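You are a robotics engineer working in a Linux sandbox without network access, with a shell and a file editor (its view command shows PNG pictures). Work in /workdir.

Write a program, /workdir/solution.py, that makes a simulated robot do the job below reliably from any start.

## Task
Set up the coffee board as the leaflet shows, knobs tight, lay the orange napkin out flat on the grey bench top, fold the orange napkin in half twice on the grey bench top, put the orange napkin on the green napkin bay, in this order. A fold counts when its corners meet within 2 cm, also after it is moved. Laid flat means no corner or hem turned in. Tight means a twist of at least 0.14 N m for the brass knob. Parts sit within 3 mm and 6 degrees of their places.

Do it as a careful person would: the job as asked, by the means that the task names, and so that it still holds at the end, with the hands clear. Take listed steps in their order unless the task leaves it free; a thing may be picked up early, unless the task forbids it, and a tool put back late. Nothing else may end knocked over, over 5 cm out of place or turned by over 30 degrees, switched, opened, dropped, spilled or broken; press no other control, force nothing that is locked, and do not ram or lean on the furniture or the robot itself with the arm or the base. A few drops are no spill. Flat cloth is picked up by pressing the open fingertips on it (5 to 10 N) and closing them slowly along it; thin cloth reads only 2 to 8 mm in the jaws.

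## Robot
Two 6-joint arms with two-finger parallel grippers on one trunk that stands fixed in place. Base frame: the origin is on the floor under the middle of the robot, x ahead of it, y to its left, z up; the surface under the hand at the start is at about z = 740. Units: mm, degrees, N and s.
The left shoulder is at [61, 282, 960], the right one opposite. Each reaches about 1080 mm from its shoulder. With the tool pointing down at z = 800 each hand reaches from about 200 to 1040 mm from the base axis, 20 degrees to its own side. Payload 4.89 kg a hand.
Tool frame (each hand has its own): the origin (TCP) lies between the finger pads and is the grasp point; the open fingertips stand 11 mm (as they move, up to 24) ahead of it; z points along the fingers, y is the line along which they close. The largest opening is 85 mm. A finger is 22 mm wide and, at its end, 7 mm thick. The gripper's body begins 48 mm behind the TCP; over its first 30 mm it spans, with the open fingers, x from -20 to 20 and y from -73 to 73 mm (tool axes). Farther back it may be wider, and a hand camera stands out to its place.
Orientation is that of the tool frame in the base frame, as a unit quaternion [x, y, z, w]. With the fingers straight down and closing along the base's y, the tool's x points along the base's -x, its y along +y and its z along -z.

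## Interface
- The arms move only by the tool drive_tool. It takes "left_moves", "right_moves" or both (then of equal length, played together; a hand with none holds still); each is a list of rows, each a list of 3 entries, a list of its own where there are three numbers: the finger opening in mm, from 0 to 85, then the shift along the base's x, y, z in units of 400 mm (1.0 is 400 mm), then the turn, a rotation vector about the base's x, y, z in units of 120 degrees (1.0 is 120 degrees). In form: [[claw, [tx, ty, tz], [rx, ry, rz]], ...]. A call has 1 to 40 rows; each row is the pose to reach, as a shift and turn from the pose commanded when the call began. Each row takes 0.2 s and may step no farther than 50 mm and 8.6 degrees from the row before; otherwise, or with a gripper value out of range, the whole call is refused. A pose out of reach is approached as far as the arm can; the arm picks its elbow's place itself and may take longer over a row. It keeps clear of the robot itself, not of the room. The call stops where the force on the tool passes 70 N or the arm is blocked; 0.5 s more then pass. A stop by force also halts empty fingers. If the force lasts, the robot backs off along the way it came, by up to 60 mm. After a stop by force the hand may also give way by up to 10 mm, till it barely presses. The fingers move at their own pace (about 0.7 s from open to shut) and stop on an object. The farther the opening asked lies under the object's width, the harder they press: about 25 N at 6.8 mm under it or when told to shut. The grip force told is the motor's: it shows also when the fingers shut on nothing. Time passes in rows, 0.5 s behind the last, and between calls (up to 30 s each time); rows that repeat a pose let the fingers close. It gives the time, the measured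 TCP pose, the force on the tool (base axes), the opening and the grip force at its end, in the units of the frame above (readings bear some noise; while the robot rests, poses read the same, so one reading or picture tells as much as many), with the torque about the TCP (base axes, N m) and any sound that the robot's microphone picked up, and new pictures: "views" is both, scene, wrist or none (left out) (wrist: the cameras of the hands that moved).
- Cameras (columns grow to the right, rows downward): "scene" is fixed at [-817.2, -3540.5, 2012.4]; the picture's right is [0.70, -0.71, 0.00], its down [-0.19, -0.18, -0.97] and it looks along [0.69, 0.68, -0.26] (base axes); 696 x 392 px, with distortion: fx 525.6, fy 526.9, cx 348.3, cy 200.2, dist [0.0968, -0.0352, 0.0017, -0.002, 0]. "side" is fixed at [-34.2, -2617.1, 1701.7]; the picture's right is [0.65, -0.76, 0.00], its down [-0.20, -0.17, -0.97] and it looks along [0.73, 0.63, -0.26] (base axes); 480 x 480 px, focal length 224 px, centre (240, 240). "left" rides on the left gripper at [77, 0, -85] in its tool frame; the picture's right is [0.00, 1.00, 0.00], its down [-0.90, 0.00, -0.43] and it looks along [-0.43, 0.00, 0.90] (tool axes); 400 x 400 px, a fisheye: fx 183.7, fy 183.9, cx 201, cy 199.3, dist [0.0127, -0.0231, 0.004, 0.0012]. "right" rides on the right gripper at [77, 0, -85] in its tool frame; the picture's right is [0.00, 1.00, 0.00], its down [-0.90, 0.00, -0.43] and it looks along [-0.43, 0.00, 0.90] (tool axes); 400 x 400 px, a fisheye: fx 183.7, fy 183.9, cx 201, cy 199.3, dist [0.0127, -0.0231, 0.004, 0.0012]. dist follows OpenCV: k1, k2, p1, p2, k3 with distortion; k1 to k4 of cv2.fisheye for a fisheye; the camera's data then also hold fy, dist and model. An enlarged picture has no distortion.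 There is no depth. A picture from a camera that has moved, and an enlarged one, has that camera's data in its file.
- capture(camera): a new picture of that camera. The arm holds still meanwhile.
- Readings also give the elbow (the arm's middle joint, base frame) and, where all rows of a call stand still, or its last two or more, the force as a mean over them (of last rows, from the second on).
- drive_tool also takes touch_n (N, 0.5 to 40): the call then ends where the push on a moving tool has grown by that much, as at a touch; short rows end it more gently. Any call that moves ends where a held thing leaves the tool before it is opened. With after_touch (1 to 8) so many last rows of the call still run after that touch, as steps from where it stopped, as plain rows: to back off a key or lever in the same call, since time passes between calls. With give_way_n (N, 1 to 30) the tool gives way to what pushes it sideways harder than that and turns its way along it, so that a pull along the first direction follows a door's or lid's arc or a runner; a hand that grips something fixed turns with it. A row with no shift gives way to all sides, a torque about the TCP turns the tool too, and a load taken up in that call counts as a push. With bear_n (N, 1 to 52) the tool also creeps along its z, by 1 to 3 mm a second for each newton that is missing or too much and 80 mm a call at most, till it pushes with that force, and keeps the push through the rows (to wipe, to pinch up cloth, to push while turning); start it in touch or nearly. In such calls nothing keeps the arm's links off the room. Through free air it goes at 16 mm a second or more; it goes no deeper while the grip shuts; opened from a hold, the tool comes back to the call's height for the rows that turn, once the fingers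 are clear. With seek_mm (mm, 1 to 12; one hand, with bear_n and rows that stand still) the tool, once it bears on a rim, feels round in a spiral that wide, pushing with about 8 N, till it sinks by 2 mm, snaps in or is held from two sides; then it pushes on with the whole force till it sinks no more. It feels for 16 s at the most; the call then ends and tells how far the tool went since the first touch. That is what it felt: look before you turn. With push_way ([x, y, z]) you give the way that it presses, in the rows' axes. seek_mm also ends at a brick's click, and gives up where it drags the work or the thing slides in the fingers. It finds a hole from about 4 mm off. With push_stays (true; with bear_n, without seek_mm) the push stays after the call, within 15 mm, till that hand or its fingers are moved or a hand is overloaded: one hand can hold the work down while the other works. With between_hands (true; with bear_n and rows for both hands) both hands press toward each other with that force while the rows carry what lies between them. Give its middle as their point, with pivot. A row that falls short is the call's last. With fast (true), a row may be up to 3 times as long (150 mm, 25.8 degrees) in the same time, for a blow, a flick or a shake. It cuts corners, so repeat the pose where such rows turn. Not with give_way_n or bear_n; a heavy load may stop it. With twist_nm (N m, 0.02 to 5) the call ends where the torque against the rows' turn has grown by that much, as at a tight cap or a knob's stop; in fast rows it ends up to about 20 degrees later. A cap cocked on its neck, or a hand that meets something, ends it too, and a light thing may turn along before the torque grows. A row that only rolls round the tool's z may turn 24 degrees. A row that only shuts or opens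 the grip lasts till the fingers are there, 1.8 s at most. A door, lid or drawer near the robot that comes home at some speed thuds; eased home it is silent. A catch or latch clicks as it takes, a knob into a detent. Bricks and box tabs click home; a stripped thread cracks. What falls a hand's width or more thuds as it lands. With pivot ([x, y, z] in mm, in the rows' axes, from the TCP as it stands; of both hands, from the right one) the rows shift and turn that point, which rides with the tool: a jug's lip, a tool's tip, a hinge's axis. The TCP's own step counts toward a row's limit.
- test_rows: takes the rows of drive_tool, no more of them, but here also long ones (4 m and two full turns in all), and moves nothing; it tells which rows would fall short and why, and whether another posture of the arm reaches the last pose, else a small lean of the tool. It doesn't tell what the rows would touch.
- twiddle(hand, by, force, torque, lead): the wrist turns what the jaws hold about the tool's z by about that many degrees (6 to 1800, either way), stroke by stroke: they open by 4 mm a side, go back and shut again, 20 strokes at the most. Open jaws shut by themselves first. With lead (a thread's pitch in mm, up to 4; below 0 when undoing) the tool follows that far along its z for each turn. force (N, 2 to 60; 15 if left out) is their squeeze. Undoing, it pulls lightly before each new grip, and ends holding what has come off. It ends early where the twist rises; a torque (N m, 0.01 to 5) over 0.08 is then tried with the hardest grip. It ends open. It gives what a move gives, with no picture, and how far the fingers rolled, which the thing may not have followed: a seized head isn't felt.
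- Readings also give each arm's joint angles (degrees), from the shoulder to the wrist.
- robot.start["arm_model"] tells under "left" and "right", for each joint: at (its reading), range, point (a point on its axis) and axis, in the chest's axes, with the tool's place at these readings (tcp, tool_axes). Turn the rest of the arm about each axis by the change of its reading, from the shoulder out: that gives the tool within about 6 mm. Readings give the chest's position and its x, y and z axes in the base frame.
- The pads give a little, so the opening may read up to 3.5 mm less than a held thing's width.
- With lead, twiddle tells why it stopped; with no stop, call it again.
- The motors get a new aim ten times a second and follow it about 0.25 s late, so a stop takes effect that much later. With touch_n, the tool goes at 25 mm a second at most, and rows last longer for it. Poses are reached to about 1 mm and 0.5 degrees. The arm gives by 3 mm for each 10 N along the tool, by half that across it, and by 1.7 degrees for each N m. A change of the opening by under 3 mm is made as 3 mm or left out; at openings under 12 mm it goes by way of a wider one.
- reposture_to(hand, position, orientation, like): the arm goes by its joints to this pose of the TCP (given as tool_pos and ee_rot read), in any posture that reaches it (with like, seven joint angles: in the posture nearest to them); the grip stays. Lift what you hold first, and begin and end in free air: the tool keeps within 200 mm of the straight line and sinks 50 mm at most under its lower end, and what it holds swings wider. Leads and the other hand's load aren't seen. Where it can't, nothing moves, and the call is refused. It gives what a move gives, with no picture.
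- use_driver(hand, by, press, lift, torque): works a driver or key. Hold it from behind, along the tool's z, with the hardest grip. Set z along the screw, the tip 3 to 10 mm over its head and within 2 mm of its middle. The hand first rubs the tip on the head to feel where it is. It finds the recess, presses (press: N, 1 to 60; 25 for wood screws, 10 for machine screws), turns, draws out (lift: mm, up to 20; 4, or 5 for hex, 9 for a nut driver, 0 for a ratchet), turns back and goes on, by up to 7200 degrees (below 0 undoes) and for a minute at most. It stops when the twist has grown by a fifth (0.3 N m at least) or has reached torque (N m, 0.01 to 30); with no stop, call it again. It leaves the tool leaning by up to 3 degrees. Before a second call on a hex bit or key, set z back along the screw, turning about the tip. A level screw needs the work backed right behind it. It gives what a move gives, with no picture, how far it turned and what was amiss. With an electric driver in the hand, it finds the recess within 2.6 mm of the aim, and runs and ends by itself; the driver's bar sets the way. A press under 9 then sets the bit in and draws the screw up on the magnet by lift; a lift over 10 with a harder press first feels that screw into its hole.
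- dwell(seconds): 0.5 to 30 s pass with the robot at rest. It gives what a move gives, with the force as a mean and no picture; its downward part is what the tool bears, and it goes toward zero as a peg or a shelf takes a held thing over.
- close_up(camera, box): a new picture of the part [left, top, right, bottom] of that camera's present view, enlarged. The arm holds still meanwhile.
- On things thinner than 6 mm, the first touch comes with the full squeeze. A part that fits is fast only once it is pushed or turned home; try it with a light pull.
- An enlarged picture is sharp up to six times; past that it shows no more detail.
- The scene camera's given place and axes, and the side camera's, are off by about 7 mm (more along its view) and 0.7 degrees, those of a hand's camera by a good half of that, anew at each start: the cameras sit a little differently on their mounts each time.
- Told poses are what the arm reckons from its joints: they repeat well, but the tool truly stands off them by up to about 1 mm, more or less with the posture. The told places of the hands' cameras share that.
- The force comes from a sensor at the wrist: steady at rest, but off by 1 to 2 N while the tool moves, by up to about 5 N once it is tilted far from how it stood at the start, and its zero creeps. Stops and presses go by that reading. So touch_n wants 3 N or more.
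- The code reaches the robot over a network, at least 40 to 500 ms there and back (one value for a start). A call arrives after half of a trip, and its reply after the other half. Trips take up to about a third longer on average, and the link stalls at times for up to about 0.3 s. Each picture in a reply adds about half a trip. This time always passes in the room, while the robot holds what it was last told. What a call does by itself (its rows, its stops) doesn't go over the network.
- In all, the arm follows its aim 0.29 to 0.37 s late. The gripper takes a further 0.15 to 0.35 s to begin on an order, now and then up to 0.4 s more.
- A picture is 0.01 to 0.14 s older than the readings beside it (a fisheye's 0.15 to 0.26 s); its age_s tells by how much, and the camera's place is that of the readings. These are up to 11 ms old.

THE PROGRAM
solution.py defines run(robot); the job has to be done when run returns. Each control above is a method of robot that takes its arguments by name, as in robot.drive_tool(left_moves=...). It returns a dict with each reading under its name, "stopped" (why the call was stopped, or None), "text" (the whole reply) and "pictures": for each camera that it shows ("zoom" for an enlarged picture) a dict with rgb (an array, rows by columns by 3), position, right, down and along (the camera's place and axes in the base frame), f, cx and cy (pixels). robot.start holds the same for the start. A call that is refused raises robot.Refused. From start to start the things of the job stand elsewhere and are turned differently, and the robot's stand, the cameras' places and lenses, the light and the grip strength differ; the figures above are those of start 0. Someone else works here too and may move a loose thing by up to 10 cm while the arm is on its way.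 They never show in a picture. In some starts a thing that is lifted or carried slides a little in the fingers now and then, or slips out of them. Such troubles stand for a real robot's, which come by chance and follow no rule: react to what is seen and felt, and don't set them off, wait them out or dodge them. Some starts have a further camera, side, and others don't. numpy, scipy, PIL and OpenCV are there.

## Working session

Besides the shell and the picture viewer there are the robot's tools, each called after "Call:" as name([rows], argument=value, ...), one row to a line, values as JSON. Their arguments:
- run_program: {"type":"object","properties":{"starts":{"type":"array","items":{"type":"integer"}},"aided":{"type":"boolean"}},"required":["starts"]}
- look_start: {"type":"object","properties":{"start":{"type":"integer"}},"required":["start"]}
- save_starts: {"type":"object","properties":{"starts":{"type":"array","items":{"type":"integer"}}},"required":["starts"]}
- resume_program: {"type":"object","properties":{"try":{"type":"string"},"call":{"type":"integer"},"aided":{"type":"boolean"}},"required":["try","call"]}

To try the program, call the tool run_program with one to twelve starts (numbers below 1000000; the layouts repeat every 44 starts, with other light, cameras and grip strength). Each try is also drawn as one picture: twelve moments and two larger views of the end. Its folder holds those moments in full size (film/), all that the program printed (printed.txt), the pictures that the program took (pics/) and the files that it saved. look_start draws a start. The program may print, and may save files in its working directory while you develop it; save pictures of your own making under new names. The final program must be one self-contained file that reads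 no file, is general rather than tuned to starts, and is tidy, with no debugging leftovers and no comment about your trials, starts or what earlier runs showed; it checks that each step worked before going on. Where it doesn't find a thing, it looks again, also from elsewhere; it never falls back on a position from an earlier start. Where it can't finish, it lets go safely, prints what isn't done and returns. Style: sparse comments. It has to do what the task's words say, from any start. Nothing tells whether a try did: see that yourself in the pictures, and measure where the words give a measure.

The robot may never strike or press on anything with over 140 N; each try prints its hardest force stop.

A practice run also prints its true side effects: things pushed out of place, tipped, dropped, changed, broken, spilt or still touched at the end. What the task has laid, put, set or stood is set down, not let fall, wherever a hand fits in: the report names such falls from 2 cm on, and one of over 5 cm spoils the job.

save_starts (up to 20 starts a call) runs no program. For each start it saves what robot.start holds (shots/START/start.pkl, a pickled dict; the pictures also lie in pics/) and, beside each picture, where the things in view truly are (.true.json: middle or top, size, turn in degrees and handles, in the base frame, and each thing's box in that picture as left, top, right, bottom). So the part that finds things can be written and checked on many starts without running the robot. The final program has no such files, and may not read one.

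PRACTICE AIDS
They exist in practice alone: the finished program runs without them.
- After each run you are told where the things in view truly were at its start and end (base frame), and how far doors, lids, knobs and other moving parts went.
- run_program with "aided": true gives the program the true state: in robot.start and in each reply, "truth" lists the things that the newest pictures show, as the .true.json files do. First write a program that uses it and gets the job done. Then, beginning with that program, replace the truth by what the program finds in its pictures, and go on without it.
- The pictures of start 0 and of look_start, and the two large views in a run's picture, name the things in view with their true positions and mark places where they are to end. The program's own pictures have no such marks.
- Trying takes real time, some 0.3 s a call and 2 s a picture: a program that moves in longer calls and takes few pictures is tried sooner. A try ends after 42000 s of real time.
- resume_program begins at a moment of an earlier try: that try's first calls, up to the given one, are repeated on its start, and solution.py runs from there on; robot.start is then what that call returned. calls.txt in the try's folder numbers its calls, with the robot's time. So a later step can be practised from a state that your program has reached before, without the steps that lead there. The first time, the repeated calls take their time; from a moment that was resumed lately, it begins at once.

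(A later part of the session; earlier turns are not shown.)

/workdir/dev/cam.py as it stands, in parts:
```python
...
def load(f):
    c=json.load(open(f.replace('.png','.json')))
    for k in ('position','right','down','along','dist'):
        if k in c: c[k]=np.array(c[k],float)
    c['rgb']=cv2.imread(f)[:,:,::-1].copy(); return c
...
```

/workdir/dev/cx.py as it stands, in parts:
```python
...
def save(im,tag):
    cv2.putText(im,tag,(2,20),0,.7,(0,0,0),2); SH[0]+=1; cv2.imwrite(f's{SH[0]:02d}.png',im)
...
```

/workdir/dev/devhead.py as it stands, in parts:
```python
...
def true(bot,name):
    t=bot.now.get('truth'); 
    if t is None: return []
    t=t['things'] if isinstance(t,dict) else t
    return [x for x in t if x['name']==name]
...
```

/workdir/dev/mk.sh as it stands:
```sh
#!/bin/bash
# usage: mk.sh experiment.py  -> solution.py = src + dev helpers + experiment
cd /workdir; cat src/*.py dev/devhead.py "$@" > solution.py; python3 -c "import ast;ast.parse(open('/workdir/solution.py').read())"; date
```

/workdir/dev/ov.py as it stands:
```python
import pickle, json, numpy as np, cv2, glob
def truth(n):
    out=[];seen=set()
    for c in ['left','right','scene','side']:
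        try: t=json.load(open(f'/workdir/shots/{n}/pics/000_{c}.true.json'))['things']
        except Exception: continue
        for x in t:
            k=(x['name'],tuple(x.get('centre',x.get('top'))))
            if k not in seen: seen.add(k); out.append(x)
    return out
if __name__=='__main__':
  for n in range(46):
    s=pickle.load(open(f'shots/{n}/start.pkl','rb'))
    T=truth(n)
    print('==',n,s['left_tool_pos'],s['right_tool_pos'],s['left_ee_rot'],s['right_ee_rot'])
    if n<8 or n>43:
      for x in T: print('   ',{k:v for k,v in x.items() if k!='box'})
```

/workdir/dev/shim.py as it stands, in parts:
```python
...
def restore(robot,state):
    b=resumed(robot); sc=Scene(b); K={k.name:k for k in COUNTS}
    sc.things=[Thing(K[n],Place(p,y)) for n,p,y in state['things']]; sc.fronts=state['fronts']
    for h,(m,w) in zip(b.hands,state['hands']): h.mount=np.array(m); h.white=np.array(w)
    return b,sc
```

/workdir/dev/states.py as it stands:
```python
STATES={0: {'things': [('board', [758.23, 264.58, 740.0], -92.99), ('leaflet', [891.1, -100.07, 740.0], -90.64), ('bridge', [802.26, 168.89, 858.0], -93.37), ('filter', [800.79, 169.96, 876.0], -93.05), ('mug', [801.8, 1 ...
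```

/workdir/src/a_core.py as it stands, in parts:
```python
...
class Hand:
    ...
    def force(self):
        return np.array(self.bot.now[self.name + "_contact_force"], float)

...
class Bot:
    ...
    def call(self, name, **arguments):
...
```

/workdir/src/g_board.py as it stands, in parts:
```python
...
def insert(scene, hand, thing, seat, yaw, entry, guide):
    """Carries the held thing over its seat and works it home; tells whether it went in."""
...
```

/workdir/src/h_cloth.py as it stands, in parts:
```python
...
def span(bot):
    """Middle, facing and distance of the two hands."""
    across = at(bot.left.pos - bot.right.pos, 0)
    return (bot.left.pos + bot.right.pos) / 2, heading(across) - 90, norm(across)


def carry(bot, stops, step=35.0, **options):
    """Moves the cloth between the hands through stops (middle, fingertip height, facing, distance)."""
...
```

```bash
cd /workdir && cat src/g_board.py
```

```text
# ---------------------------------------------------------------- handling rigid parts

def clearing(kind):
    """The opening with which the fingers pass the thing."""
    return min(85.0, kind.width + 14)


def holds(hand, kind):
    return hand.claw < kind.width and abs(hand.width - kind.width + 1.0) < 3.5


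def tool(hand):
    return Place(hand.pos, hand.rot)


def grip_point(kind, place, turn):
    inset = min(15.0, (kind.height - kind.depth) / 2)
    pos = place.world((kind.depth + inset) * UP) - frame(*turn).apply((tip(kind.width) - inset) * UP)
    lean = np.radians(abs(turn[1]))
    return at(pos, max(pos[2], BENCH + 1.5 + tip(kind.width) * np.cos(lean) + 11 * np.sin(lean)))


def grips(scene, hand, thing, place, tilts=(0,), spare=12):
    """The ways in which the hand can hold the thing at this place, as (cost, side, turn)."""
    kind, ways = thing.kind, []
    for side, flip, tilt in itertools.product(kind.sides or range(0, 180, 15), (0, 180), tilts):
        turn = (wrap(place.yaw + side + flip), tilt)
        pos = grip_point(kind, place, turn)
        if hand.reaches(pos, turn, spare) and hand.reaches(pos + 70 * UP, turn, 1):
            cost = scene.crowding(body(hand, pos, turn, clearing(kind)), [thing])
            if cost < np.inf:
                ways.append((cost + abs(tilt) / 150 + (turn[0] / 600) ** 2, side + flip, turn))
    return ways


def pairing(kind, takes, puts):
    """The cheapest way to take and put with one grip, as (cost, turn to take, turn to put)."""
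    pairs = [(take[0] + put[0], take[2], put[2]) for take in takes for put in puts
             if take[2][1] == put[2][1] and (not kind.period or abs(wrap(take[1] - put[1], kind.period)) < 1)]
    return min(pairs, default=(np.inf,))


def free_spots(scene, thing, hand, yaw):
    """Bare spots of the bench where the hand could stand the thing, the near and roomy first."""
    spots = Grid((scene.front + 50, -300), (900, 760), 20).points(BENCH).reshape(-1, 3)
    room = scene.room_for(thing, spots, yaw)
    order = np.argsort(norm(spots - thing.place.pos) / 25 - np.minimum(room, 50))
    return [spots[k] for k in order if room[k] > 6 and hand.reaches(spots[k] + 100 * UP, (0, 0), 30)]


def route(scene, thing, goal):
    """The grips, hand and place for the next leg; a thing beyond one hand's reach goes by a free spot on the bench."""
    kind, hands, tilts = thing.kind, scene.bot.hands, (0, 15, -15, 30, -30, 42, -42)
    puts = {hand: grips(scene, hand, thing, goal, spare=25) for hand in hands}
    options = [(*pairing(kind, grips(scene, hand, thing, thing.place), puts[hand]), hand, goal) for hand in hands]
    for hand in hands if min(option[0] for option in options) > 1.6 else ():
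        takes = grips(scene, hand, thing, thing.place, tilts)
        leaning, tried = {take[2][1] for take in sorted(takes)[:8]}, []
        if takes and kind is not KNOB:
            cost, *turns = pairing(kind, takes, grips(scene, hand, thing, goal, tilts[1:5], 25))
            options.append((cost + 1.0, *turns, hand, goal))
        for spot in free_spots(scene, thing, hand, goal.yaw) if takes else ():
            rest = Place(spot, goal.yaw)
            if len(tried) < 5 and all(norm(spot - other) > 35 for other in tried):
                onward = min(pairing(kind, grips(scene, last, thing, rest, spare=25), puts[last])[0] for last in hands)
                if onward < np.inf:
                    cost, *turns = pairing(kind, takes, grips(scene, hand, thing, rest, leaning))
                    options.append((cost + onward + (2.5 if kind is POST else 0.6), *turns, hand, rest))
                    tried.append(spot)
    best = min(options, key=lambda option: option[0])
    if best[0] == np.inf:
        raise Lost(f"neither hand can get at the {kind.name}")
    return best[1:]


def lower(hand, goal, turn, step=5.0, touch=5.0):
    """Down to the goal, ending early at a touch; tells how much of the way is left."""
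    reply = hand.go((goal, turn), step=step, touch_n=touch)
    if "left the tool" in (reply["stopped"] or ""):
        raise Trouble("the held thing slipped out")
    return hand.pos[2] - goal[2]


def refind(scene, thing):
    """Searches for a thing that is no longer where it was."""
    log('refind', thing.kind.name)  #dev
    scene.things.remove(thing)
    known = list(scene.things)
    find_all(scene, [thing.kind], thing.place.pos)
    found = [other for other in scene.all(thing.kind) if other not in known]
    scene.things = known + [thing]
    if not found:
        raise Lost(f"the {thing.kind.name} is not to be found upright on the bench")
    thing.place = found[0].place


def take(scene, hand, thing, turn):
    """Looks at the thing from just above, grips and lifts it; False where it has to be planned anew."""
    kind = thing.kind
    pos, rise = grip_point(kind, thing.place, turn), kind.height - kind.depth + 32
    travel(scene, hand, pos + rise * UP, turn, 85)
    place = pinpoint(hand, kind, thing.place, 8, True)
    if place is None:
        refind(scene, thing)
        return False
    log(' seen', kind.name, place.pos, 'moved', place.pos - thing.place.pos, versus(scene.bot, kind.name, place))  #dev
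    turned = wrap(place.yaw - thing.place.yaw) if kind.period else 0.0
    moved, thing.place = norm(place.pos - thing.place.pos), place
    if moved > 4 or abs(turned) > 8:
        return False
    turn = (turn[0] + turned, turn[1])
    pos = grip_point(kind, place, turn)
    guarded(hand.go((pos + (rise - 22) * UP, turn, clearing(kind)), (None,), (None,)))
    if lower(hand, pos, turn) < 2.5:
        hand.grip(max(kind.width - 8, 0))
    log(' gripped', kind.name, hand.width, hand.pos - pos, hand.force, scene.bot.now[hand.name + '_grasp_force'])  #dev
    if not holds(hand, kind):
        withdraw(hand, kind)
        return False
    thing.held = tool(hand).inverse() * place
    thing.held.pos[1] = 0
    thing.gripped = thing.held
    guarded(hand.go((hand.pos + 28 * UP,), step=10))
    return True


def withdraw(hand, kind):
    hand.grip(clearing(kind))
    guarded(hand.go((hand.pos + (kind.height - kind.depth + 32) * UP,), (None, None, 85), (None,), (None,), step=20))


def check_hold(hand, thing):
    """Measures how the thing sits in the fingers now, for it may have slid down in them."""
    kind, first, last = thing.kind, tool(hand) * thing.gripped, tool(hand) * thing.held
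    if not holds(hand, kind):
        raise Trouble(f"the {kind.name} slipped out")
    view = close_up(hand, np.r_[kind.hull(last, 6), kind.hull(last) - 12 * UP])
    starts = [Place(first.pos - by * UP, first.rot) for by in range(0, 16, 3)] + [last]
    places = [fit(kind.edges, start, [view], [1, 0.5, 1.2, 1.2, 1.5, 3 * (kind is MUG)], (2, 1.2, 0.7, 0.5), tool(hand))
              for start in starts]
    thing.place = max(places, key=lambda place: support(kind.edges, place, view) - norm(place.pos - last.pos) / 150)
    keep('held_' + kind.name.replace(' ', '_'), view, (thing.place.pos, thing.place.rot.as_quat()))  #dev
    log(' held', kind.name, hand.width, 'change', thing.place.pos - first.pos, (thing.place.rot * first.rot.inv()).as_rotvec(degrees=True), support(kind.edges, thing.place, view), versus(hand.bot, kind.name, thing.place))  #dev
    thing.held = tool(hand).inverse() * thing.place


def aim(thing, goal, yaw):
    """The tool pose, near this yaw, that brings the held thing level onto the goal."""
    axis = thing.held.rot.apply(UP)
    tilt = np.degrees(np.arctan2(-axis[0], -axis[2]))
    if thing.kind.period:
        yaw += wrap(goal.yaw - Place(np.zeros(3), frame(yaw, tilt) * thing.held.rot).yaw, thing.kind.period)
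    return goal.pos - frame(yaw, tilt).apply(thing.held.pos), (yaw, tilt)


def hover(scene, hand, thing, goal, yaw, height):
    pos, turn = aim(thing, goal, yaw)
    travel(scene, hand, pos + height * UP, turn, load=thing)
    check_hold(hand, thing)


def descend(hand, thing, goal, entry):
    """Lets the held thing down until it bears; tells how far above the goal it then stands."""
    pos, turn = aim(thing, goal, hand.turn[0])
    hand.go((at(pos, hand.pos[2]), turn))
    if lower(hand, pos + (entry + 5) * UP, turn) < 2:
        for _ in range(3):
            if entry and norm((hand.pos - pos)[:2]) > 0.35:
                hand.shift(at(pos - hand.pos, 0), 2)
        lower(hand, pos - 5 * UP, turn, 1.5, 4)
    if hand.pos[2] - pos[2] > 2:
        check_hold(hand, thing)
    thing.place = tool(hand) * thing.held
    log(' down', thing.kind.name, thing.place.pos - goal.pos, hand.force, bool(hand.bot.now['stopped']))  #dev
    return thing.place.pos[2] - goal.pos[2]


def set_down(scene, hand, thing, rest, yaw):
    """Stands the held thing on a bare spot of the bench."""
    for _ in range(4):
        hover(scene, hand, thing, rest, yaw, 40)
        scene.note_cloth(picture(hand))
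        if scene.room_for(thing, rest.pos, rest.yaw) > 0:
            if descend(hand, thing, rest, 0) < 3:
                thing.place = Place(at(thing.place.pos, BENCH), thing.place.yaw)
                return withdraw(hand, thing.kind)
            scene.cloth = np.r_[scene.cloth, [rest.pos]]
        rest, yaw = next_spot(scene, hand, thing), hand.turn[0]
    raise Lost(f"there is no bare spot for the {thing.kind.name}")


def next_spot(scene, hand, thing):
    for spot in free_spots(scene, thing, hand, thing.place.yaw):
        rest = Place(spot, thing.place.yaw)
        pos, turn = aim(thing, rest, hand.turn[0])
        if hand.reaches(pos, turn) and scene.crowding(body(hand, pos, turn, clearing(thing.kind)), [thing]) < 1:
            return rest
    raise Lost(f"there is no bare spot for the {thing.kind.name}")


def check_board(scene, hand):
    """Where the board lies as seen from the hand's present pose."""
    board = scene.one(BOARD)
    view = close_up(hand, board.place.world(dots((-15, 200), (-105, 105), 16)))
    place = fit(BOARD.edges, board.place, [view], doubt(BOARD, 2, 1, 1, 0.2), (5, 3, 2, 1.2, 0.8, 0.5))
    keep('board', view, (place.pos, place.rot.as_quat()))  #dev
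    log(' board', place.pos - board.place.pos, place.yaw - board.place.yaw, place.lean, support(BOARD.edges, place, view))  #dev
    if support(BOARD.edges, place, view) < 0.35:
        return None
    place = Place(at(place.pos, BENCH), place.yaw)
    if norm(place.pos - board.place.pos) > 1.5:
        scene.move_board(place)
    return place


def offset_of(hand, edges, place):
    """How far a part that is to take another stands off its place on the board."""
    points = place.world(np.concatenate([edge(place.local(hand.pos)) for edge in edges])[:, 0])
    view = close_up(hand, points[:, None] + ring(np.zeros(3), 12, 4))
    starts = [Place(place.pos + shift, place.rot) for shift in (np.zeros(3), *ring(np.zeros(3), 1.8, 6))]
    found = max((fit(edges, start, [view], [1.5, 1.5, 0, 0, 0, 0], (1.5, 1, 0.7, 0.5)) for start in starts),
                key=lambda found: support(edges, found, view) - norm(found.pos - place.pos) / 40)
    keep('guide', view, (found.pos, found.rot.as_quat()))  #dev
    log(' guide', found.pos - place.pos, support(edges, found, view))  #dev
    return (found.pos - place.pos) * (support(edges, found, view) > 0.5)


def insert(scene, hand, thing, seat, yaw, entry, guide):
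    """Carries the held thing over its seat and works it home; tells whether it went in."""
    for nudge in ((0, 0, 0), (0, 0, 0), (1, 1, 0), (-1, -1, 0)):
        hover(scene, hand, thing, scene.one(BOARD).place * seat, yaw, entry + 32)
        board, yaw = check_board(scene, hand), hand.turn[0]
        if board is None:
            return False
        goal = board * Place(seat.pos + nudge, seat.rot)
        if guide is not None:
            goal.pos += offset_of(hand, STUD if guide.kind is POST else guide.kind.edges, board * guide.seat)
        left = descend(hand, thing, goal, entry)
        if left < max(2, min(entry - 3, 12)):
            return True
        if thing.kind is KNOB:
            # It may have caught the thread, and would then pull the post out.
            guarded(hand.go((None, (yaw + 60, hand.turn[1]))))
        else:
            reply = hand.shift([0, 0, 0], 2, bear_n=9, seek_mm=3.5, push_way=[0, 0, -1])
            check_hold(hand, thing)
            log(' seek', thing.place.pos[2] - goal.pos[2], reply['stopped'], hand.force)  #dev
            if thing.place.pos[2] - goal.pos[2] < max(2, min(entry - 3, 12)):
                return True
    return False


def screw_down(hand):
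    """Turns a knob that sits on its stud until it is tight."""
    for _ in range(7):
        reply = hand.bot.call("twiddle", hand=hand.name, by=1800, force=20, torque=0.2, lead=1.0)
        hand.claw, hand.turn[0] = hand.width, heading(hand.rot.apply([-1, 0, 0]))
        log(' twiddle', reply['stopped'], reply.get('fingers rolled'), hand.pos, reply.get('sound'))  #dev
        said = reply["stopped"] or ""
        twist = re.search(r"about (\d+\.\d+) N m", said)
        if "torque asked for" in said or twist and float(twist[1]) > 0.165:
            return
        if "nothing" in said:
            raise Trouble("the knob came off its stud")
    print("Not confirmed: one knob did not reach the full twist.")


def sits_right(scene, hand, thing, goal):
    """Looks at a part that has been let go, if need be from two more sides."""
    kind = thing.kind
    thing.place = goal
    for swing in (0, 70, -140):
        if swing:
            turn = (hand.turn[0] + swing, 0)
            travel(scene, hand, within_reach(hand, goal.pos + (kind.height + 70) * UP, turn), turn, 85)
        place = pinpoint(hand, kind, goal, 5, True)
        if place is not None:
            log(' after', kind.name, place.pos - goal.pos, wrap(place.yaw - goal.yaw, kind.period or 1), versus(scene.bot, kind.name, goal))  #dev
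            thing.place = place
            if norm(place.pos - goal.pos) < 2.6 and abs(wrap(place.yaw - goal.yaw, kind.period or 1)) < 5:
                return True
    return False


def install(scene, thing, seat, entry, guide=None, final=None):
    """Brings one part to its seat on the board; entry is how deep it goes in, guide the part that takes it."""
    kind = thing.kind
    for _ in range(10):
        goal = scene.one(BOARD).place * seat
        taking, putting, hand, rest = route(scene, thing, goal)
        log('route', kind.name, hand.name, np.array(taking), np.array(putting), 'relay' if rest is not goal else '', rest.pos)  #dev
        try:
            park(scene, hand.other)
            if not take(scene, hand, thing, taking):
                continue
            if rest is not goal:
                set_down(scene, hand, thing, rest, putting[0])
            elif not insert(scene, hand, thing, seat, putting[0], entry, guide):
                set_down(scene, hand, thing, next_spot(scene, hand, thing), hand.turn[0])
                recheck_board(scene, hand)
            else:
                if kind is KNOB:
                    screw_down(hand)
                withdraw(hand, kind)
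                board = check_board(scene, hand) or scene.one(BOARD).place
                if sits_right(scene, hand, thing, board * (final or seat)) or kind is KNOB:
                    thing.seat = final or seat
                    return
        except Trouble as trouble:
            log(' trouble', trouble, hand.width, hand.pos, [x for x in true(scene.bot, {v: k for k, v in _NM.items()}[kind.name])])  #dev
            make_safe(scene, hand, thing)
    raise Lost(f"the {kind.name} could not be put in its place")


def make_safe(scene, hand, thing):
    """After a mishap: stands down what the hand still holds, and gets the hand clear."""
    hand.turn[0] = heading(hand.rot.apply([0, 1, 0])) - 90
    if thing.held is not None and holds(hand, thing.kind):
        thing.place = tool(hand) * thing.held
        set_down(scene, hand, thing, next_spot(scene, hand, thing), hand.turn[0])
    else:
        if hand.claw < thing.kind.width:
            thing.place = Place(at(hand.pos, thing.place.pos[2]), thing.place.yaw)
        withdraw(hand, thing.kind)


def recheck_board(scene, hand):
    """Finds the board anew, and moves its parts along with it."""
    board = scene.one(BOARD)
    look_over(scene, hand, board.place.pos - [60, 0, 0])
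    chart = Chart(picture(hand), Grid.around(board.place.pos, 380, 2.0))
    _, guess = chart.search(BOARD, Grid.around(board.place.pos, 120, 3.0), yaws=board.place.yaw + np.arange(-12, 13, 3.0))[0]
    scene.move_board(pinpoint(hand, BOARD, guess, 10, True) or board.place)


def set_up_board(scene):
    """The leaflet's steps: posts, mug, bridge, knobs, dripper, filter, the three pots, the lid."""
    def seat(xy, z):
        return Place(at(xy, z))

    posts = sorted(scene.all(POST), key=lambda post: -post.place.pos[1])
    for post, socket in zip(posts, SOCKETS):
        install(scene, post, seat(socket, 8), 19)
    install(scene, scene.one(MUG), seat(WELLS["mug"], 8), 8)
    install(scene, scene.one(BRIDGE), seat(WELLS["mug"], 118), 20)
    for knob, post, socket in zip(scene.all(KNOB), posts, SOCKETS):
        install(scene, knob, seat(socket, 134.4), 4, post, seat(socket, 128))
    install(scene, scene.one(DRIPPER), seat(WELLS["mug"], 116.5), 12, scene.one(BRIDGE))
    install(scene, scene.one(FILTER), seat(WELLS["mug"], 136), 42)
    for kind in (SUGAR, MILK, GLASS):
        install(scene, scene.one(kind), seat(WELLS[kind.name], 8), 8)
    install(scene, scene.one(LID), seat(WELLS["sugar pot"], 41.7), 7, scene.one(SUGAR))
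```

```bash
cd /workdir && ls runs | tail -20; cat runs/022*/log.txt | cut -c1-250; cat dev/mg.py; ls runs/022*/
```

```text
016_start0
016_start1
016_start15
016_start2
016_start4
016_start5
016_start6
016_start7
017_start0
017_start11
017_start35
017_start4
017_start5
017_start6
017_start9
018_start33
019_start11
020_start11
021_start11
022_start11
init t 963 [[672,48,1],[658,-9,1],[432,-57,1],[542,-39,27]] sides 59 231 114 159 open 0.27 top 56
  pinch (20, 8, 50, 0, 7) gap 47 left 1.6 [ 1. 27.  8.] right 0.0 [-16.   1.  10.]
  pinch (20, 8, 50, 20, 7) gap 30 right 0.0 [-25. -34.  11.]
  pinch (20, 8, 50, 40, 7) gap 53 right 0.4 [-15. -18.  10.]
  pinch (20, 8, 50, 60, 7) gap 35 right 0.0 [-18.  -9.   4.]
  pinch (20, 8, 50, 80, 7) gap 21 right 2.0 [-12.  -9.  10.]
  taut 195 216 -2.1 2.9 1.6 1.6 corner dist [102, 18] stopped in row 7 (ri
it0 t 1085 [[631,177,1],[694,70,1],[765,-105,1],[661,-92,1]] sides 124 189 105 271 open 0.42 top 28
  pinch (22, 6, 32, 0, 7) gap 82 left 0.0 [13.  5. 10.] right 1.6 [  1. -15.   9.]
  pinch (27, 14, 40, 0, 7) gap 61 left 2.0 [14.  9. 10.]
  taut 203 204 -2.7 3.1 2.0 2.0 corner dist [19, 16] stopped in row 3 (le
it1 t 1145 [[717,135,2],[540,121,1],[545,-138,1],[720,-115,4]] sides 178 259 177 250 open 0.75 top 19
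  pinch (30, 10, 54, 0, 7) gap 55 left 2.0 [ 9. 16. 10.] right 6.8 [ 20. -11.   0.]
  taut 195 198 0.5 0.6 2.0 4.8 corner dist [20, 214] stopped in row 3 (ri
it2 t 1191 [[565,195,6],[732,136,1],[549,101,13],[546,99,2]] sides 177 187 12 98 open 0.36 top 26
tight -11.68
import sys, cv2, numpy as np
def montage(files,out,cols=4,rot=False,size=None):
    ims=[cv2.imread(f) if isinstance(f,str) else f for f in files]
    if rot: ims=[i[::-1,::-1] for i in ims]
    if size: ims=[cv2.resize(i,(size,int(size*i.shape[0]/i.shape[1])),interpolation=cv2.INTER_AREA if size<i.shape[1] else cv2.INTER_CUBIC) for i in ims]
    H=max(i.shape[0] for i in ims);W=max(i.shape[1] for i in ims)
    cols=min(cols,len(ims));rows=(len(ims)+cols-1)//cols
    M=np.zeros((rows*H,cols*W,3),np.uint8)
    for k,i in enumerate(ims): M[k//cols*H:k//cols*H+i.shape[0],k%cols*W:k%cols*W+i.shape[1]]=i
    cv2.imwrite(out,M)
if __name__=='__main__':
    import argparse
    a=argparse.ArgumentParser();a.add_argument('f',nargs='+');a.add_argument('-c',type=int,default=4);a.add_argument('-r',action='store_true');a.add_argument('-s',type=int);a.add_argument('-o',default='/workdir/dev/m.png')
    a=a.parse_args();montage(a.f,a.o,a.c,a.r,a.s)
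calls.txt
film
film.png
log.txt
pics
printed.txt
s01.png
s02.png
s03.png
s04.png
solution.py
trace.txt
v001_nap.pkl
v002_nap.pkl
v003_nap.pkl
v004_nap.pkl
```

View /workdir/dev/m.png

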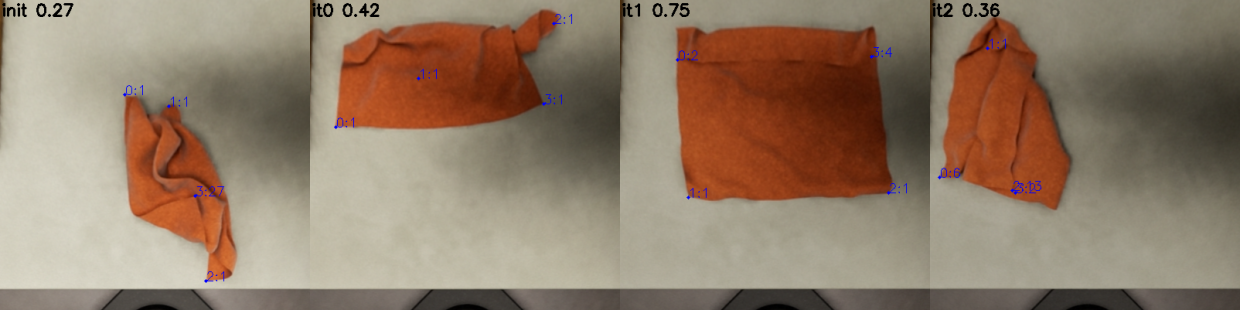

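```bash
cd /workdir && cat dev/naps.py | head -30; python3 - <<'E'
import json,glob,numpy as np
for s in range(44):
    T={}
    for f in glob.glob(f'shots/{s}/**/*.true.json',recursive=True):
        d=json.load(open(f)); d=d['things'] if isinstance(d,dict) else d
        for t in d:
            if 'centre' in t: T[(t['name'],tuple(np.round(t['centre'][:2],-1)))]=t
    if s==0: print([k[0] for k in T]); print([t for t in T.values() if 'napkin' in t['name']])
    nap=[t for t in T.values() if t['name']=='orange napkin']
    if not nap: print(s,'no nap'); continue
    c=np.array(nap[0]['centre'])
    oth=[(t['name'],np.array(t['centre'][:2])) for t in T.values() if t['name'] not in('orange napkin',) and 'bench' not in t['name'] and 'bay' not in t['name'] and t['centre'][2]<900]
    b=[p for n,p in oth if n=='coffee board'][0]
    fr=b[0]
    near=[(n,p.round().tolist()) for n,p in oth if n!='coffee board' and abs(p[1]-(b[1]-385))<215 and p[0]<b[0]+270]
    print(s,'board',b.round(),'nap',c[:2].round(),len(near),near if len(near)<3 else '')
E
```

```text
import sys; sys.path.insert(0,'/workdir/dev')
from ov import truth
from cam import *
from mg import montage
import pickle
tiles=[]
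for n in range(0,24):
    s=pickle.load(open(f'shots/{n}/start.pkl','rb')); c=s['pictures']['right']
    t=[t for t in truth(n) if 'napkin' in t['name'] and 'own_corners' in t][0]
    u,v=np.meshgrid(np.arange(320)-160,np.arange(320)-160)
    P=np.stack([t['centre'][0]-v,t['centre'][1]-u,np.full(u.shape,750)],-1)
    m=proj(c,P).astype(np.float32); im=cv2.remap(c['rgb'],m[...,0],m[...,1],cv2.INTER_CUBIC)[:,:,::-1].copy()
    for i,p in enumerate(t['own_corners']):
        q=onz(c,proj(c,p),750); q=(int(160-(q[1]-t['centre'][1])),int(160-(q[0]-t['centre'][0])))
        cv2.circle(im,q,3,(255,0,0),-1); cv2.putText(im,f'{i}:{int(p[2]-740)}',q,0,.4,(255,0,0))
    cv2.putText(im,str(n),(2,14),0,.5,(0,0,255)); tiles.append(im)
montage(tiles,'/workdir/dev/m.png',6,size=280)
for n in range(0,46,5):
    s=pickle.load(open(f'shots/{n}/start.pkl','rb'))
    print(n,[(k,p['f'],p['rgb'].shape[:2],p.get('model')) for k,p in s['pictures'].items() if k in('left','right')],s['pictures']['scene']['position'])
['coffee board', 'stand bridge', 'coffee dripper', 'stand post', 'stand post', 'mesh filter', 'enamel mug', 'sugar pot', 'milk pot', 'small water glass', 'sugar pot lid', 'brass knob', 'brass knob', 'orange napkin']
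[{'name': 'orange napkin', 'centre': [670.0, -99.0, 757.0], 'corners': [[547.0, -65.0, 741.0], [615.0, -229.0, 751.0], [760.0, -74.0, 752.0], [773.0, -19.0, 746.0]], 'top_z': 793.0, 'own_corners': [[773.0, -19.0, 746.0], [762.0, -67.0, 742.0], [583.0, -179.0, 741.0], [547.0, -65.0, 741.0]], 'lies_open': 0.35, 'box': [27, 114, 97, 201]}]
0 board [759. 265.] nap [670. -99.] 5 
1 board [694. 332.] nap [600. -52.] 6 
2 board [751. 244.] nap [ 630. -192.] 7 
3 board [706. 348.] nap [613.  -6.] 5 
4 board [783. 249.] nap [ 665. -188.] 7 
5 board [752. 283.] nap [ 662. -117.] 7 
6 board [744. 375.] nap [603. -75.] 6 
7 board [715. 449.] nap [590.  62.] 6 
8 board [703. 230.] nap [ 580. -154.] 6 
9 board [761. 381.] nap [600. -72.] 7 
10 board [754. 394.] nap [602. -31.] 5 
11 board [710. 403.] nap [561. -20.] 6 
12 board [772. 204.] nap [ 657. -128.] 5 
13 board [723. 221.] nap [ 600. -206.] 6 
14 board [711. 326.] nap [599. -18.] 7 
15 board [766. 414.] nap [617.  22.] 7 
16 board [718. 345.] nap [553. -49.] 6 
17 board [698. 369.] nap [564.  -4.] 6 
18 board [702. 273.] nap [615. -65.] 6 
19 board [693. 238.] nap [ 607. -170.] 6 
20 board [749. 391.] nap [650.  26.] 8 
21 board [696. 433.] nap [613. -10.] 6 
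22 board [723. 378.] nap [594. -11.] 6 
23 board [714. 397.] nap [590.  12.] 7 
24 board [749. 267.] nap [ 606. -141.] 5 
25 board [705. 390.] nap [597.   5.] 6 
26 board [717. 333.] nap [556. -26.] 7 
27 board [700. 322.] nap [572. -43.] 7 
28 board [717. 329.] nap [570. -62.] 6 
29 board [702. 349.] nap [576. -95.] 7 
30 board [692. 470.] nap [590.  62.] 7 
31 board [695. 392.] nap [611. -23.] 6 
32 board [717. 242.] nap [545. -96.] 4 
33 board [717. 220.] nap [619. -86.] 6 
34 board [690. 350.] nap [602. -32.] 7 
35 board [722. 315.] nap [556. -93.] 7 
36 board [763. 410.] nap [640.  12.] 5 
37 board [750. 401.] nap [592.  21.] 5 
38 board [696. 296.] nap [ 590. -138.] 5 
39 board [708. 427.] nap [620.   7.] 6 
40 board [720. 391.] nap [573.  10.] 6 
41 board [704. 417.] nap [602.  67.] 6 
42 board [710. 339.] nap [577. -83.] 6 
43 board [707. 360.] nap [594. -70.] 6 
```

```bash
cd /workdir && cat dev/ov.py | head -20; python3 - <<'E'
import sys; sys.path.insert(0,'dev')
from ov import truth
import numpy as np
for s in range(44):
    T=truth(s); T=list(T.values()) if isinstance(T,dict) else T
    nap=[t for t in T if t['name']=='orange napkin'][0]; c=np.array(nap['centre'])
    b=np.array([t for t in T if t['name']=='coffee board'][0]['centre'])
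    oth=[(t['name'],np.array(t['centre'][:2])) for t in T if t['name'] not in('orange napkin','coffee board') and 'centre' in t and 'bench' not in t['name'] and 'bay' not in t['name'] and t['centre'][2]<900]
    best=None
    for yc in range(-330,int(b[1]-385)+1,10):
        near=[p[0] for n,p in oth if abs(p[1]-yc)<205]
        m=min(near+[1100])
        if abs(yc-c[1])<150 and (best is None or m>best[0]): best=(m,yc)
    print(s,b[:2],c[:2],best,end=' | ' if s%2==0 else '\n')
E
```

```text
import pickle, json, numpy as np, cv2, glob
def truth(n):
    out=[];seen=set()
    for c in ['left','right','scene','side']:
        try: t=json.load(open(f'/workdir/shots/{n}/pics/000_{c}.true.json'))['things']
        except Exception: continue
        for x in t:
            k=(x['name'],tuple(x.get('centre',x.get('top'))))
            if k not in seen: seen.add(k); out.append(x)
    return out
if __name__=='__main__':
  for n in range(46):
    s=pickle.load(open(f'shots/{n}/start.pkl','rb'))
    T=truth(n)
    print('==',n,s['left_tool_pos'],s['right_tool_pos'],s['left_ee_rot'],s['right_ee_rot'])
    if n<8 or n>43:
      for x in T: print('   ',{k:v for k,v in x.items() if k!='box'})
0 [759. 265.] [670. -99.] (np.float64(649.0), -240) | 1 [694. 332.] [600. -52.] (np.float64(756.0), -80)
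2 [751. 244.] [ 630. -192.] (np.float64(770.0), -330) | 3 [706. 348.] [613.  -6.] (np.float64(473.0), -150)
4 [783. 249.] [ 665. -188.] (np.float64(787.0), -330) | 5 [752. 283.] [ 662. -117.] (np.float64(515.0), -260)
6 [744. 375.] [603. -75.] (np.float64(806.0), -220) | 7 [715. 449.] [590.  62.] (np.float64(757.0), -80)
8 [703. 230.] [ 580. -154.] (np.float64(670.0), -300) | 9 [761. 381.] [600. -72.] (np.float64(785.0), -220)
10 [754. 394.] [602. -31.] (np.float64(727.0), -180) | 11 [710. 403.] [561. -20.] (np.float64(632.0), -160)
12 [772. 204.] [ 657. -128.] (np.float64(556.0), -270) | 13 [723. 221.] [ 600. -206.] (np.float64(682.0), -330)
14 [711. 326.] [599. -18.] (np.float64(732.0), -160) | 15 [766. 414.] [617.  22.] (np.float64(791.0), -120)
16 [718. 345.] [553. -49.] (np.float64(599.0), -190) | 17 [698. 369.] [564.  -4.] (np.float64(637.0), -150)
18 [702. 273.] [615. -65.] (np.float64(699.0), -210) | 19 [693. 238.] [ 607. -170.] (np.float64(737.0), -310)
20 [749. 391.] [650.  26.] (np.float64(680.0), -120) | 21 [696. 433.] [613. -10.] (np.float64(650.0), -150)
22 [723. 378.] [594. -11.] (np.float64(762.0), -160) | 23 [714. 397.] [590.  12.] (np.float64(507.0), -130)
24 [749. 267.] [ 606. -141.] (np.float64(671.0), -290) | 25 [705. 390.] [597.   5.] (np.float64(471.0), -140)
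26 [717. 333.] [556. -26.] (np.float64(567.0), -170) | 27 [700. 322.] [572. -43.] (np.float64(614.0), -190)
28 [717. 329.] [570. -62.] (np.float64(701.0), -210) | 29 [702. 349.] [576. -95.] (np.float64(669.0), -240)
30 [692. 470.] [590.  62.] (np.float64(474.0), -80) | 31 [695. 392.] [611. -23.] (np.float64(757.0), -170)
32 [717. 242.] [545. -96.] (np.float64(712.0), -170) | 33 [717. 220.] [619. -86.] (np.float64(663.0), -230)
34 [690. 350.] [602. -32.] (np.float64(755.0), -180) | 35 [722. 315.] [556. -93.] (np.float64(671.0), -240)
36 [763. 410.] [640.  12.] (np.float64(605.0), -130) | 37 [750. 401.] [592.  21.] (np.float64(631.0), -120)
38 [696. 296.] [ 590. -138.] (np.float64(589.0), -280) | 39 [708. 427.] [620.   7.] (np.float64(658.0), -140)
40 [720. 391.] [573.  10.] (np.float64(725.0), -130) | 41 [704. 417.] [602.  67.] (np.float64(726.0), -80)
42 [710. 339.] [577. -83.] (np.float64(789.0), -230) | 43 [707. 360.] [594. -70.] (np.float64(647.0), -210)
```

```bash
cd /workdir && sed -n '291,400p' runs/022*/calls.txt | cut -c1-110 | awk 'NR>20 && NR<62'; grep -n "" runs/022*/trace.txt | sed -n '30,48p' | cut -c1-260; python3 -c "
import pickle;s=pickle.load(open('shots/11/start.pkl','rb'));print({k:(v['position'],v['along'],v['f'],v['rgb'].shape) for k,v in s['pictures'].items()})"
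```

```text
311 1034.8 s drive_tool
312 1036.7 s drive_tool
313 1047.3 s drive_tool
314 1049.1 s drive_tool
315 1055.5 s drive_tool
316 1060.7 s drive_tool
317 1065.3 s drive_tool
318 1067.8 s drive_tool
319 1072.6 s drive_tool
320 1074.8 s drive_tool
321 1076.8 s drive_tool
322 1081.8 s drive_tool
323 1085.8 s drive_tool
324 1086.4 s close_up
325 1089.8 s drive_tool
326 1094.2 s drive_tool
327 1096.3 s drive_tool
328 1106.6 s drive_tool
329 1108.4 s drive_tool
330 1110.3 s drive_tool
331 1119.8 s drive_tool
332 1122.3 s drive_tool
333 1126.1 s drive_tool
334 1127.9 s drive_tool
335 1133.5 s drive_tool
336 1135.6 s drive_tool
337 1137.5 s drive_tool
338 1142.4 s drive_tool
339 1145.7 s drive_tool
340 1146.3 s close_up
341 1149.8 s drive_tool
342 1154.3 s drive_tool
343 1156.6 s drive_tool
344 1167.4 s drive_tool
345 1169.3 s drive_tool
346 1172.9 s drive_tool
347 1174.5 s drive_tool
348 1179.4 s drive_tool
349 1181.7 s drive_tool
350 1183.7 s drive_tool
351 1188.7 s drive_tool
30:30 t=1081.8 rt=671 drive_tool {} left [429.8, 649.6, 1010.6] w=85.2 F=[0.2, 0.2, -0.3]  []
31:31 t=1085.8 rt=674 drive_tool {} right [630.2, 10.2, 1059.6] w=84.8 F=[0.1, 1.0, 1.1]  []
32:32 t=1085.8 rt=675 close_up {'camera': 'right', 'box': [112, 46, 286, 221]}  
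33:33 t=1089.8 rt=678 drive_tool {} right [664.3, -69.2, 834.9] w=32.0 F=[-0.5, 1.0, 0.5]  []
34:34 t=1094.2 rt=682 drive_tool {} left [639.6, 155.8, 834.5] w=32.0 F=[0.5, 0.3, -0.3]  []
35:35 t=1096.3 rt=685 drive_tool {} left [639.0, 156.7, 768.1] w=32.0 F=[0.4, 0.4, -0.4] right [664.2, -69.8, 768.1] w=32.0 F=[0.1, 1.5, 0.2]  []
36:36 t=1106.6 rt=723 drive_tool {'bear_n': 7} left [639.4, 155.6, 765.1] w=0.0 F=[0.6, -1.3, 8.3] right [664.7, -68.7, 766.0] w=1.6 F=[-0.4, 2.1, 6.7]  []
37:37 t=1108.4 rt=729 drive_tool {} left [638.8, 156.6, 775.3] w=0.0 F=[0.5, 0.4, -0.7] right [664.2, -69.3, 776.6] w=1.6 F=[0.1, 1.0, 0.3]  []
38:38 t=1110.3 rt=735 drive_tool {} left [641.8, 134.8, 767.1] w=40.0 F=[0.3, 0.3, -0.4]  []
39:39 t=1119.8 rt=773 drive_tool {'bear_n': 7} left [643.3, 133.4, 765.1] w=4.0 F=[0.4, -1.6, 5.5]  []
40:40 t=1122.3 rt=784 drive_tool {} left [641.8, 134.0, 775.6] w=2.0 F=[0.5, -3.2, -1.1]  []
41:41 t=1126.1 rt=801 drive_tool {} left [464.7, 111.5, 1064.4] w=2.0 F=[0.4, -3.0, -0.8] right [465.6, -91.8, 1064.4] w=2.0 F=[0.4, 4.6, 0.5]  []
42:42 t=1127.9 rt=808 drive_tool {'touch_n': 3} left [464.9, 112.3, 1064.8] w=2.0 F=[0.2, -2.7, -0.6] right [465.4, -92.4, 1064.8] w=2.0 F=[0.4, 3.1, -0.1] STOP:stopped in row 3 (left hand): the force on the tool changed by as much as was asked; the commanded 
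43:43 t=1133.5 rt=834 drive_tool {} left [730.6, 110.6, 768.1] w=2.0 F=[-0.1, -1.2, -0.5] right [730.0, -90.5, 767.9] w=1.6 F=[-0.6, 2.0, 2.9]  []
44:44 t=1135.6 rt=842 drive_tool {} left [730.3, 110.5, 768.1] w=20.0 F=[-0.1, 0.1, -0.7] right [730.3, -90.6, 767.0] w=19.6 F=[-0.6, 0.6, 0.2]  []
45:45 t=1137.5 rt=847 drive_tool {} left [730.5, 110.2, 837.6] w=20.0 F=[0.5, 0.5, -0.4] right [729.7, -90.7, 836.9] w=19.6 F=[0.9, 0.5, -0.5]  []
46:46 t=1142.4 rt=851 drive_tool {} left [429.7, 649.7, 1009.6] w=84.8 F=[0.7, 0.3, -0.5]  []
47:47 t=1145.7 rt=854 drive_tool {} right [630.1, 10.0, 1060.1] w=85.2 F=[-0.3, 1.3, 0.4]  []
48:48 t=1145.7 rt=855 close_up {'camera': 'right', 'box': [112, 47, 286, 221]}  
{'scene': (array([ -321.4, -2736.5,  1904. ]), array([ 0.7118,  0.6319, -0.3066]), 412.9, (392, 696, 3)), 'right': (array([ 477.8,  -72.8, 1115.2]), array([ 4.312e-01,  8.000e-04, -9.022e-01]), 183.7, (400, 400, 3)), 'left': (array([ 552. ,  482.4, 1079.6]), array([ 4.306e-01,  9.000e-04, -9.026e-01]), 183.7, (400, 400, 3)), 'side': (array([ -885.8, -3409.9,  2106. ]), array([ 0.6824,  0.6722, -0.2871]), 401.9, (480, 480, 3))}
```

```bash
cd /workdir && cat >> dev/cx.py <<'E'
def side(b,c,tag,r=230,cam='scene'):
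    if not hasattr(b,'fixed'): b.fixed={}
    if cam not in b.fixed: b.fixed[cam]=b.call('capture',camera=cam)['pictures'][cam]
    d=b.fixed[cam]; l=np.column_stack([d[k] for k in('right','down','along')]).T@(np.array(c,float)-d['position'])
    u=l[:2]/l[2]*d['f']+[d['cx'],d['cy']]; h=r/l[2]*d['f']
    im=b.call('close_up',camera=cam,box=[int(x) for x in np.r_[u-h,u+h]])['pictures']['zoom']['rgb']
    save(cv2.resize(np.asarray(im)[:,:,::-1].astype(np.uint8),(400,400)),tag)
E
cat > dev/c7.py <<'E'
def run(robot):
    b,sc=restore(robot,STATES[11]); L,R=b.hands; X=425; yc=10
    m,fa,W=span(b); W-=8; nap(b,'start')
    def go(pts,step=35,tag=''):
        r=carry(b,[([x,yc],z,0,W) for x,z in pts],step=step); nap(b,f'{tag} at {pts[-1]} F {L.force[1]:.1f} {R.force[1]:.1f} Fx {L.force[0]:.1f} {R.force[0]:.1f}')
    go([(X+40,300)]); side(b,(580,yc,860),'hang')
    for p in [(X+40,270),(X+70,235),(X+130,175),(X+190,115),(X+250,55),(X+285,20),(X+305,3)]:
        go([p],tag='stepwise'); side(b,(580,yc,860),str(p))
    for name,step,pts in [('fast',35,[(X+40,270),(X+70,235),(X+250,55),(X+285,20),(X+305,3)]),('slow',15,[(X+40,270),(X+70,235),(X+250,55),(X+285,20),(X+305,3)]),
        ('arc',25,[(X+40,265),(X+120,230),(X+230,130),(X+290,50),(X+305,3)])]:
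        go([(X+200,150),(X+40,300),(X+40,300),(X+40,300)],tag='up'); go(pts,step,name); side(b,(580,yc,860),name)
E
dev/mk.sh dev/shim.py dev/states.py dev/cx.py dev/c7.py
```

```text
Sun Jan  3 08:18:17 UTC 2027
```

Call:
resume_program(try="022_start11", call=333, aided=true)

```text
start 11: the program ran to its end; ended at 1179 s after 28 calls; force stops 0; side effects: cof napkin is still touched; picture: runs/023_start11/film.png
truly, at the start (base frame, mm): coffee board middle [710.0, 403.0, 753.0], turned -92.0 degrees; stand bridge middle [789.0, -297.0, 745.0], turned -67.0 degrees; coffee dripper middle [494.0, 313.0, 771.0], turned 4.0 degrees; stand post middle [875.0, -75.0, 811.0], turned -75.0 degrees; stand post middle [889.0, -129.0, 811.0], turned -75.0 degrees; mesh filter middle [532.0, 417.0, 762.0], turned -110.0 degrees; enamel mug middle [517.0, 558.0, 770.0], turned 144.0 degrees; sugar pot middle [578.0, 654.0, 760.0], turned 146.0 degrees; milk pot middle [482.0, 159.0, 767.0], turned -42.0 degrees; small water glass middle [560.0, 229.0, 771.0], turned -94.0 degrees; sugar pot lid middle [557.0, 745.0, 752.0], turned 114.0 degrees; brass knob middle [766.0, 54.0, 748.0], turned 0.0 degrees; brass knob middle [632.0, -79.0, 748.0], turned -6.0 degrees; orange napkin middle [561.0, -20.0, 757.0], its own corners [[672.0, 48.0, 741.0], [658.0, -9.0, 741.0], [432.0, -57.0, 741.0], [542.0, -39.0, 767.0]], 27% lying open; grey bench top top [780.0, 200.0, 740.0], turned -90.0 degrees; green napkin bay top [714.0, 500.0, 748.0], turned -92.0 degrees
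truly, at the end (base frame, mm): coffee board middle [707.0, 403.0, 753.0], turned -93.0 degrees; stand bridge middle [751.0, 308.0, 863.0], turned 88.0 degrees; coffee dripper middle [751.0, 309.0, 887.0], turned 76.0 degrees; stand post middle [753.0, 366.0, 813.0], turned -3.0 degrees; stand post middle [749.0, 252.0, 813.0], turned -94.0 degrees; mesh filter middle [752.0, 309.0, 898.0], turned -52.0 degrees; enamel mug middle [740.0, 309.0, 778.0], turned -93.0 degrees; sugar pot middle [648.0, 375.0, 768.0], turned 145.0 degrees; milk pot middle [645.0, 310.0, 775.0], turned -14.0 degrees; small water glass middle [642.0, 248.0, 779.0], turned -36.0 degrees; sugar pot lid middle [648.0, 375.0, 793.0], turned 36.0 degrees; brass knob middle [753.0, 366.0, 876.0], turned -11.0 degrees; orange napkin middle [685.0, 7.0, 745.0], its own corners [[716.0, 121.0, 743.0], [596.0, 107.0, 741.0], [595.0, -138.0, 741.0], [729.0, -105.0, 744.0]], 64% lying open; grey bench top top [780.0, 200.0, 740.0], turned -90.0 degrees; green napkin bay top [712.0, 501.0, 748.0], turned -93.0 degrees; post holder middle [882.0, -102.0, 752.0], turned -75.0 degrees
```

```bash
cd /workdir && cat runs/023*/log.txt | cut -c1-200; python3 dev/mg.py runs/023*/s*.png -c 6 -s 300
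```

```text
start t 1126 [[451,120,290],[500,116,91],[520,-135,95],[466,-106,291]] sides 205 252 205 226 open 0.21 top 313
 at (465, 300) F 0.1 1.4 Fx 0.3 -0.3 t 1129 [[451,119,291],[498,115,91],[511,-136,96],[464,-103,290]] sides 205 251 202 222 open 0.21 top 313
stepwise at (465, 270) F 0.6 0.8 Fx 0.3 -0.9 t 1132 [[451,117,261],[500,113,63],[511,-137,67],[464,-102,261]] sides 204 250 203 219 open 0.21 top 283
stepwise at (495, 235) F -0.2 1.4 Fx -0.2 0.0 t 1134 [[481,116,223],[548,115,27],[560,-137,33],[495,-103,225]] sides 207 252 206 219 open 0.24 top 247
stepwise at (555, 175) F 0.5 0.3 Fx -0.1 -0.1 t 1136 [[541,117,165],[547,98,1],[556,-136,1],[555,-102,166]] sides 165 234 168 219 open 0.24 top 188
stepwise at (615, 115) F 0.3 0.5 Fx 0.0 -0.8 t 1139 [[601,115,103],[549,98,1],[554,-138,1],[615,-102,105]] sides 116 236 126 217 open 0.42 top 128
stepwise at (675, 55) F 0.1 1.3 Fx 0.0 0.1 t 1141 [[661,114,42],[549,98,1],[554,-139,1],[675,-103,46]] sides 120 237 134 217 open 0.59 top 69
stepwise at (710, 20) F 0.3 1.3 Fx -0.1 0.4 t 1144 [[696,113,7],[555,98,1],[553,-140,1],[710,-101,10]] sides 142 238 162 214 open 0.67 top 33
stepwise at (730, 3) F -0.5 1.4 Fx -0.3 -0.9 t 1146 [[714,119,1],[564,97,1],[564,-146,1],[729,-105,3]] sides 152 243 170 225 open 0.69 top 18
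up at (465, 300) F 0.3 0.7 Fx 0.1 0.2 t 1151 [[450,115,288],[524,113,96],[527,-135,96],[464,-103,290]] sides 206 248 206 218 open 0.22 top 313
fast at (730, 3) F 0.4 0.5 Fx 0.2 0.2 t 1155 [[716,120,1],[564,105,1],[560,-138,1],[730,-104,3]] sides 153 243 173 224 open 0.71 top 18
up at (465, 300) F 0.2 1.4 Fx 0.4 -0.2 t 1160 [[450,115,288],[520,117,94],[531,-133,98],[465,-102,290]] sides 206 250 205 218 open 0.22 top 313
slow at (730, 3) F -0.2 1.1 Fx -0.2 -0.2 t 1167 [[715,119,1],[562,106,1],[559,-139,1],[729,-105,2]] sides 154 245 173 224 open 0.72 top 17
up at (465, 300) F 0.2 0.3 Fx 0.2 0.3 t 1173 [[450,114,288],[523,116,95],[526,-133,97],[465,-102,290]] sides 206 249 205 217 open 0.22 top 313
arc at (730, 3) F -0.3 1.8 Fx -0.1 0.3 t 1178 [[716,121,3],[596,107,1],[595,-138,1],[729,-105,3]] sides 121 245 138 226 open 0.64 top 23
```

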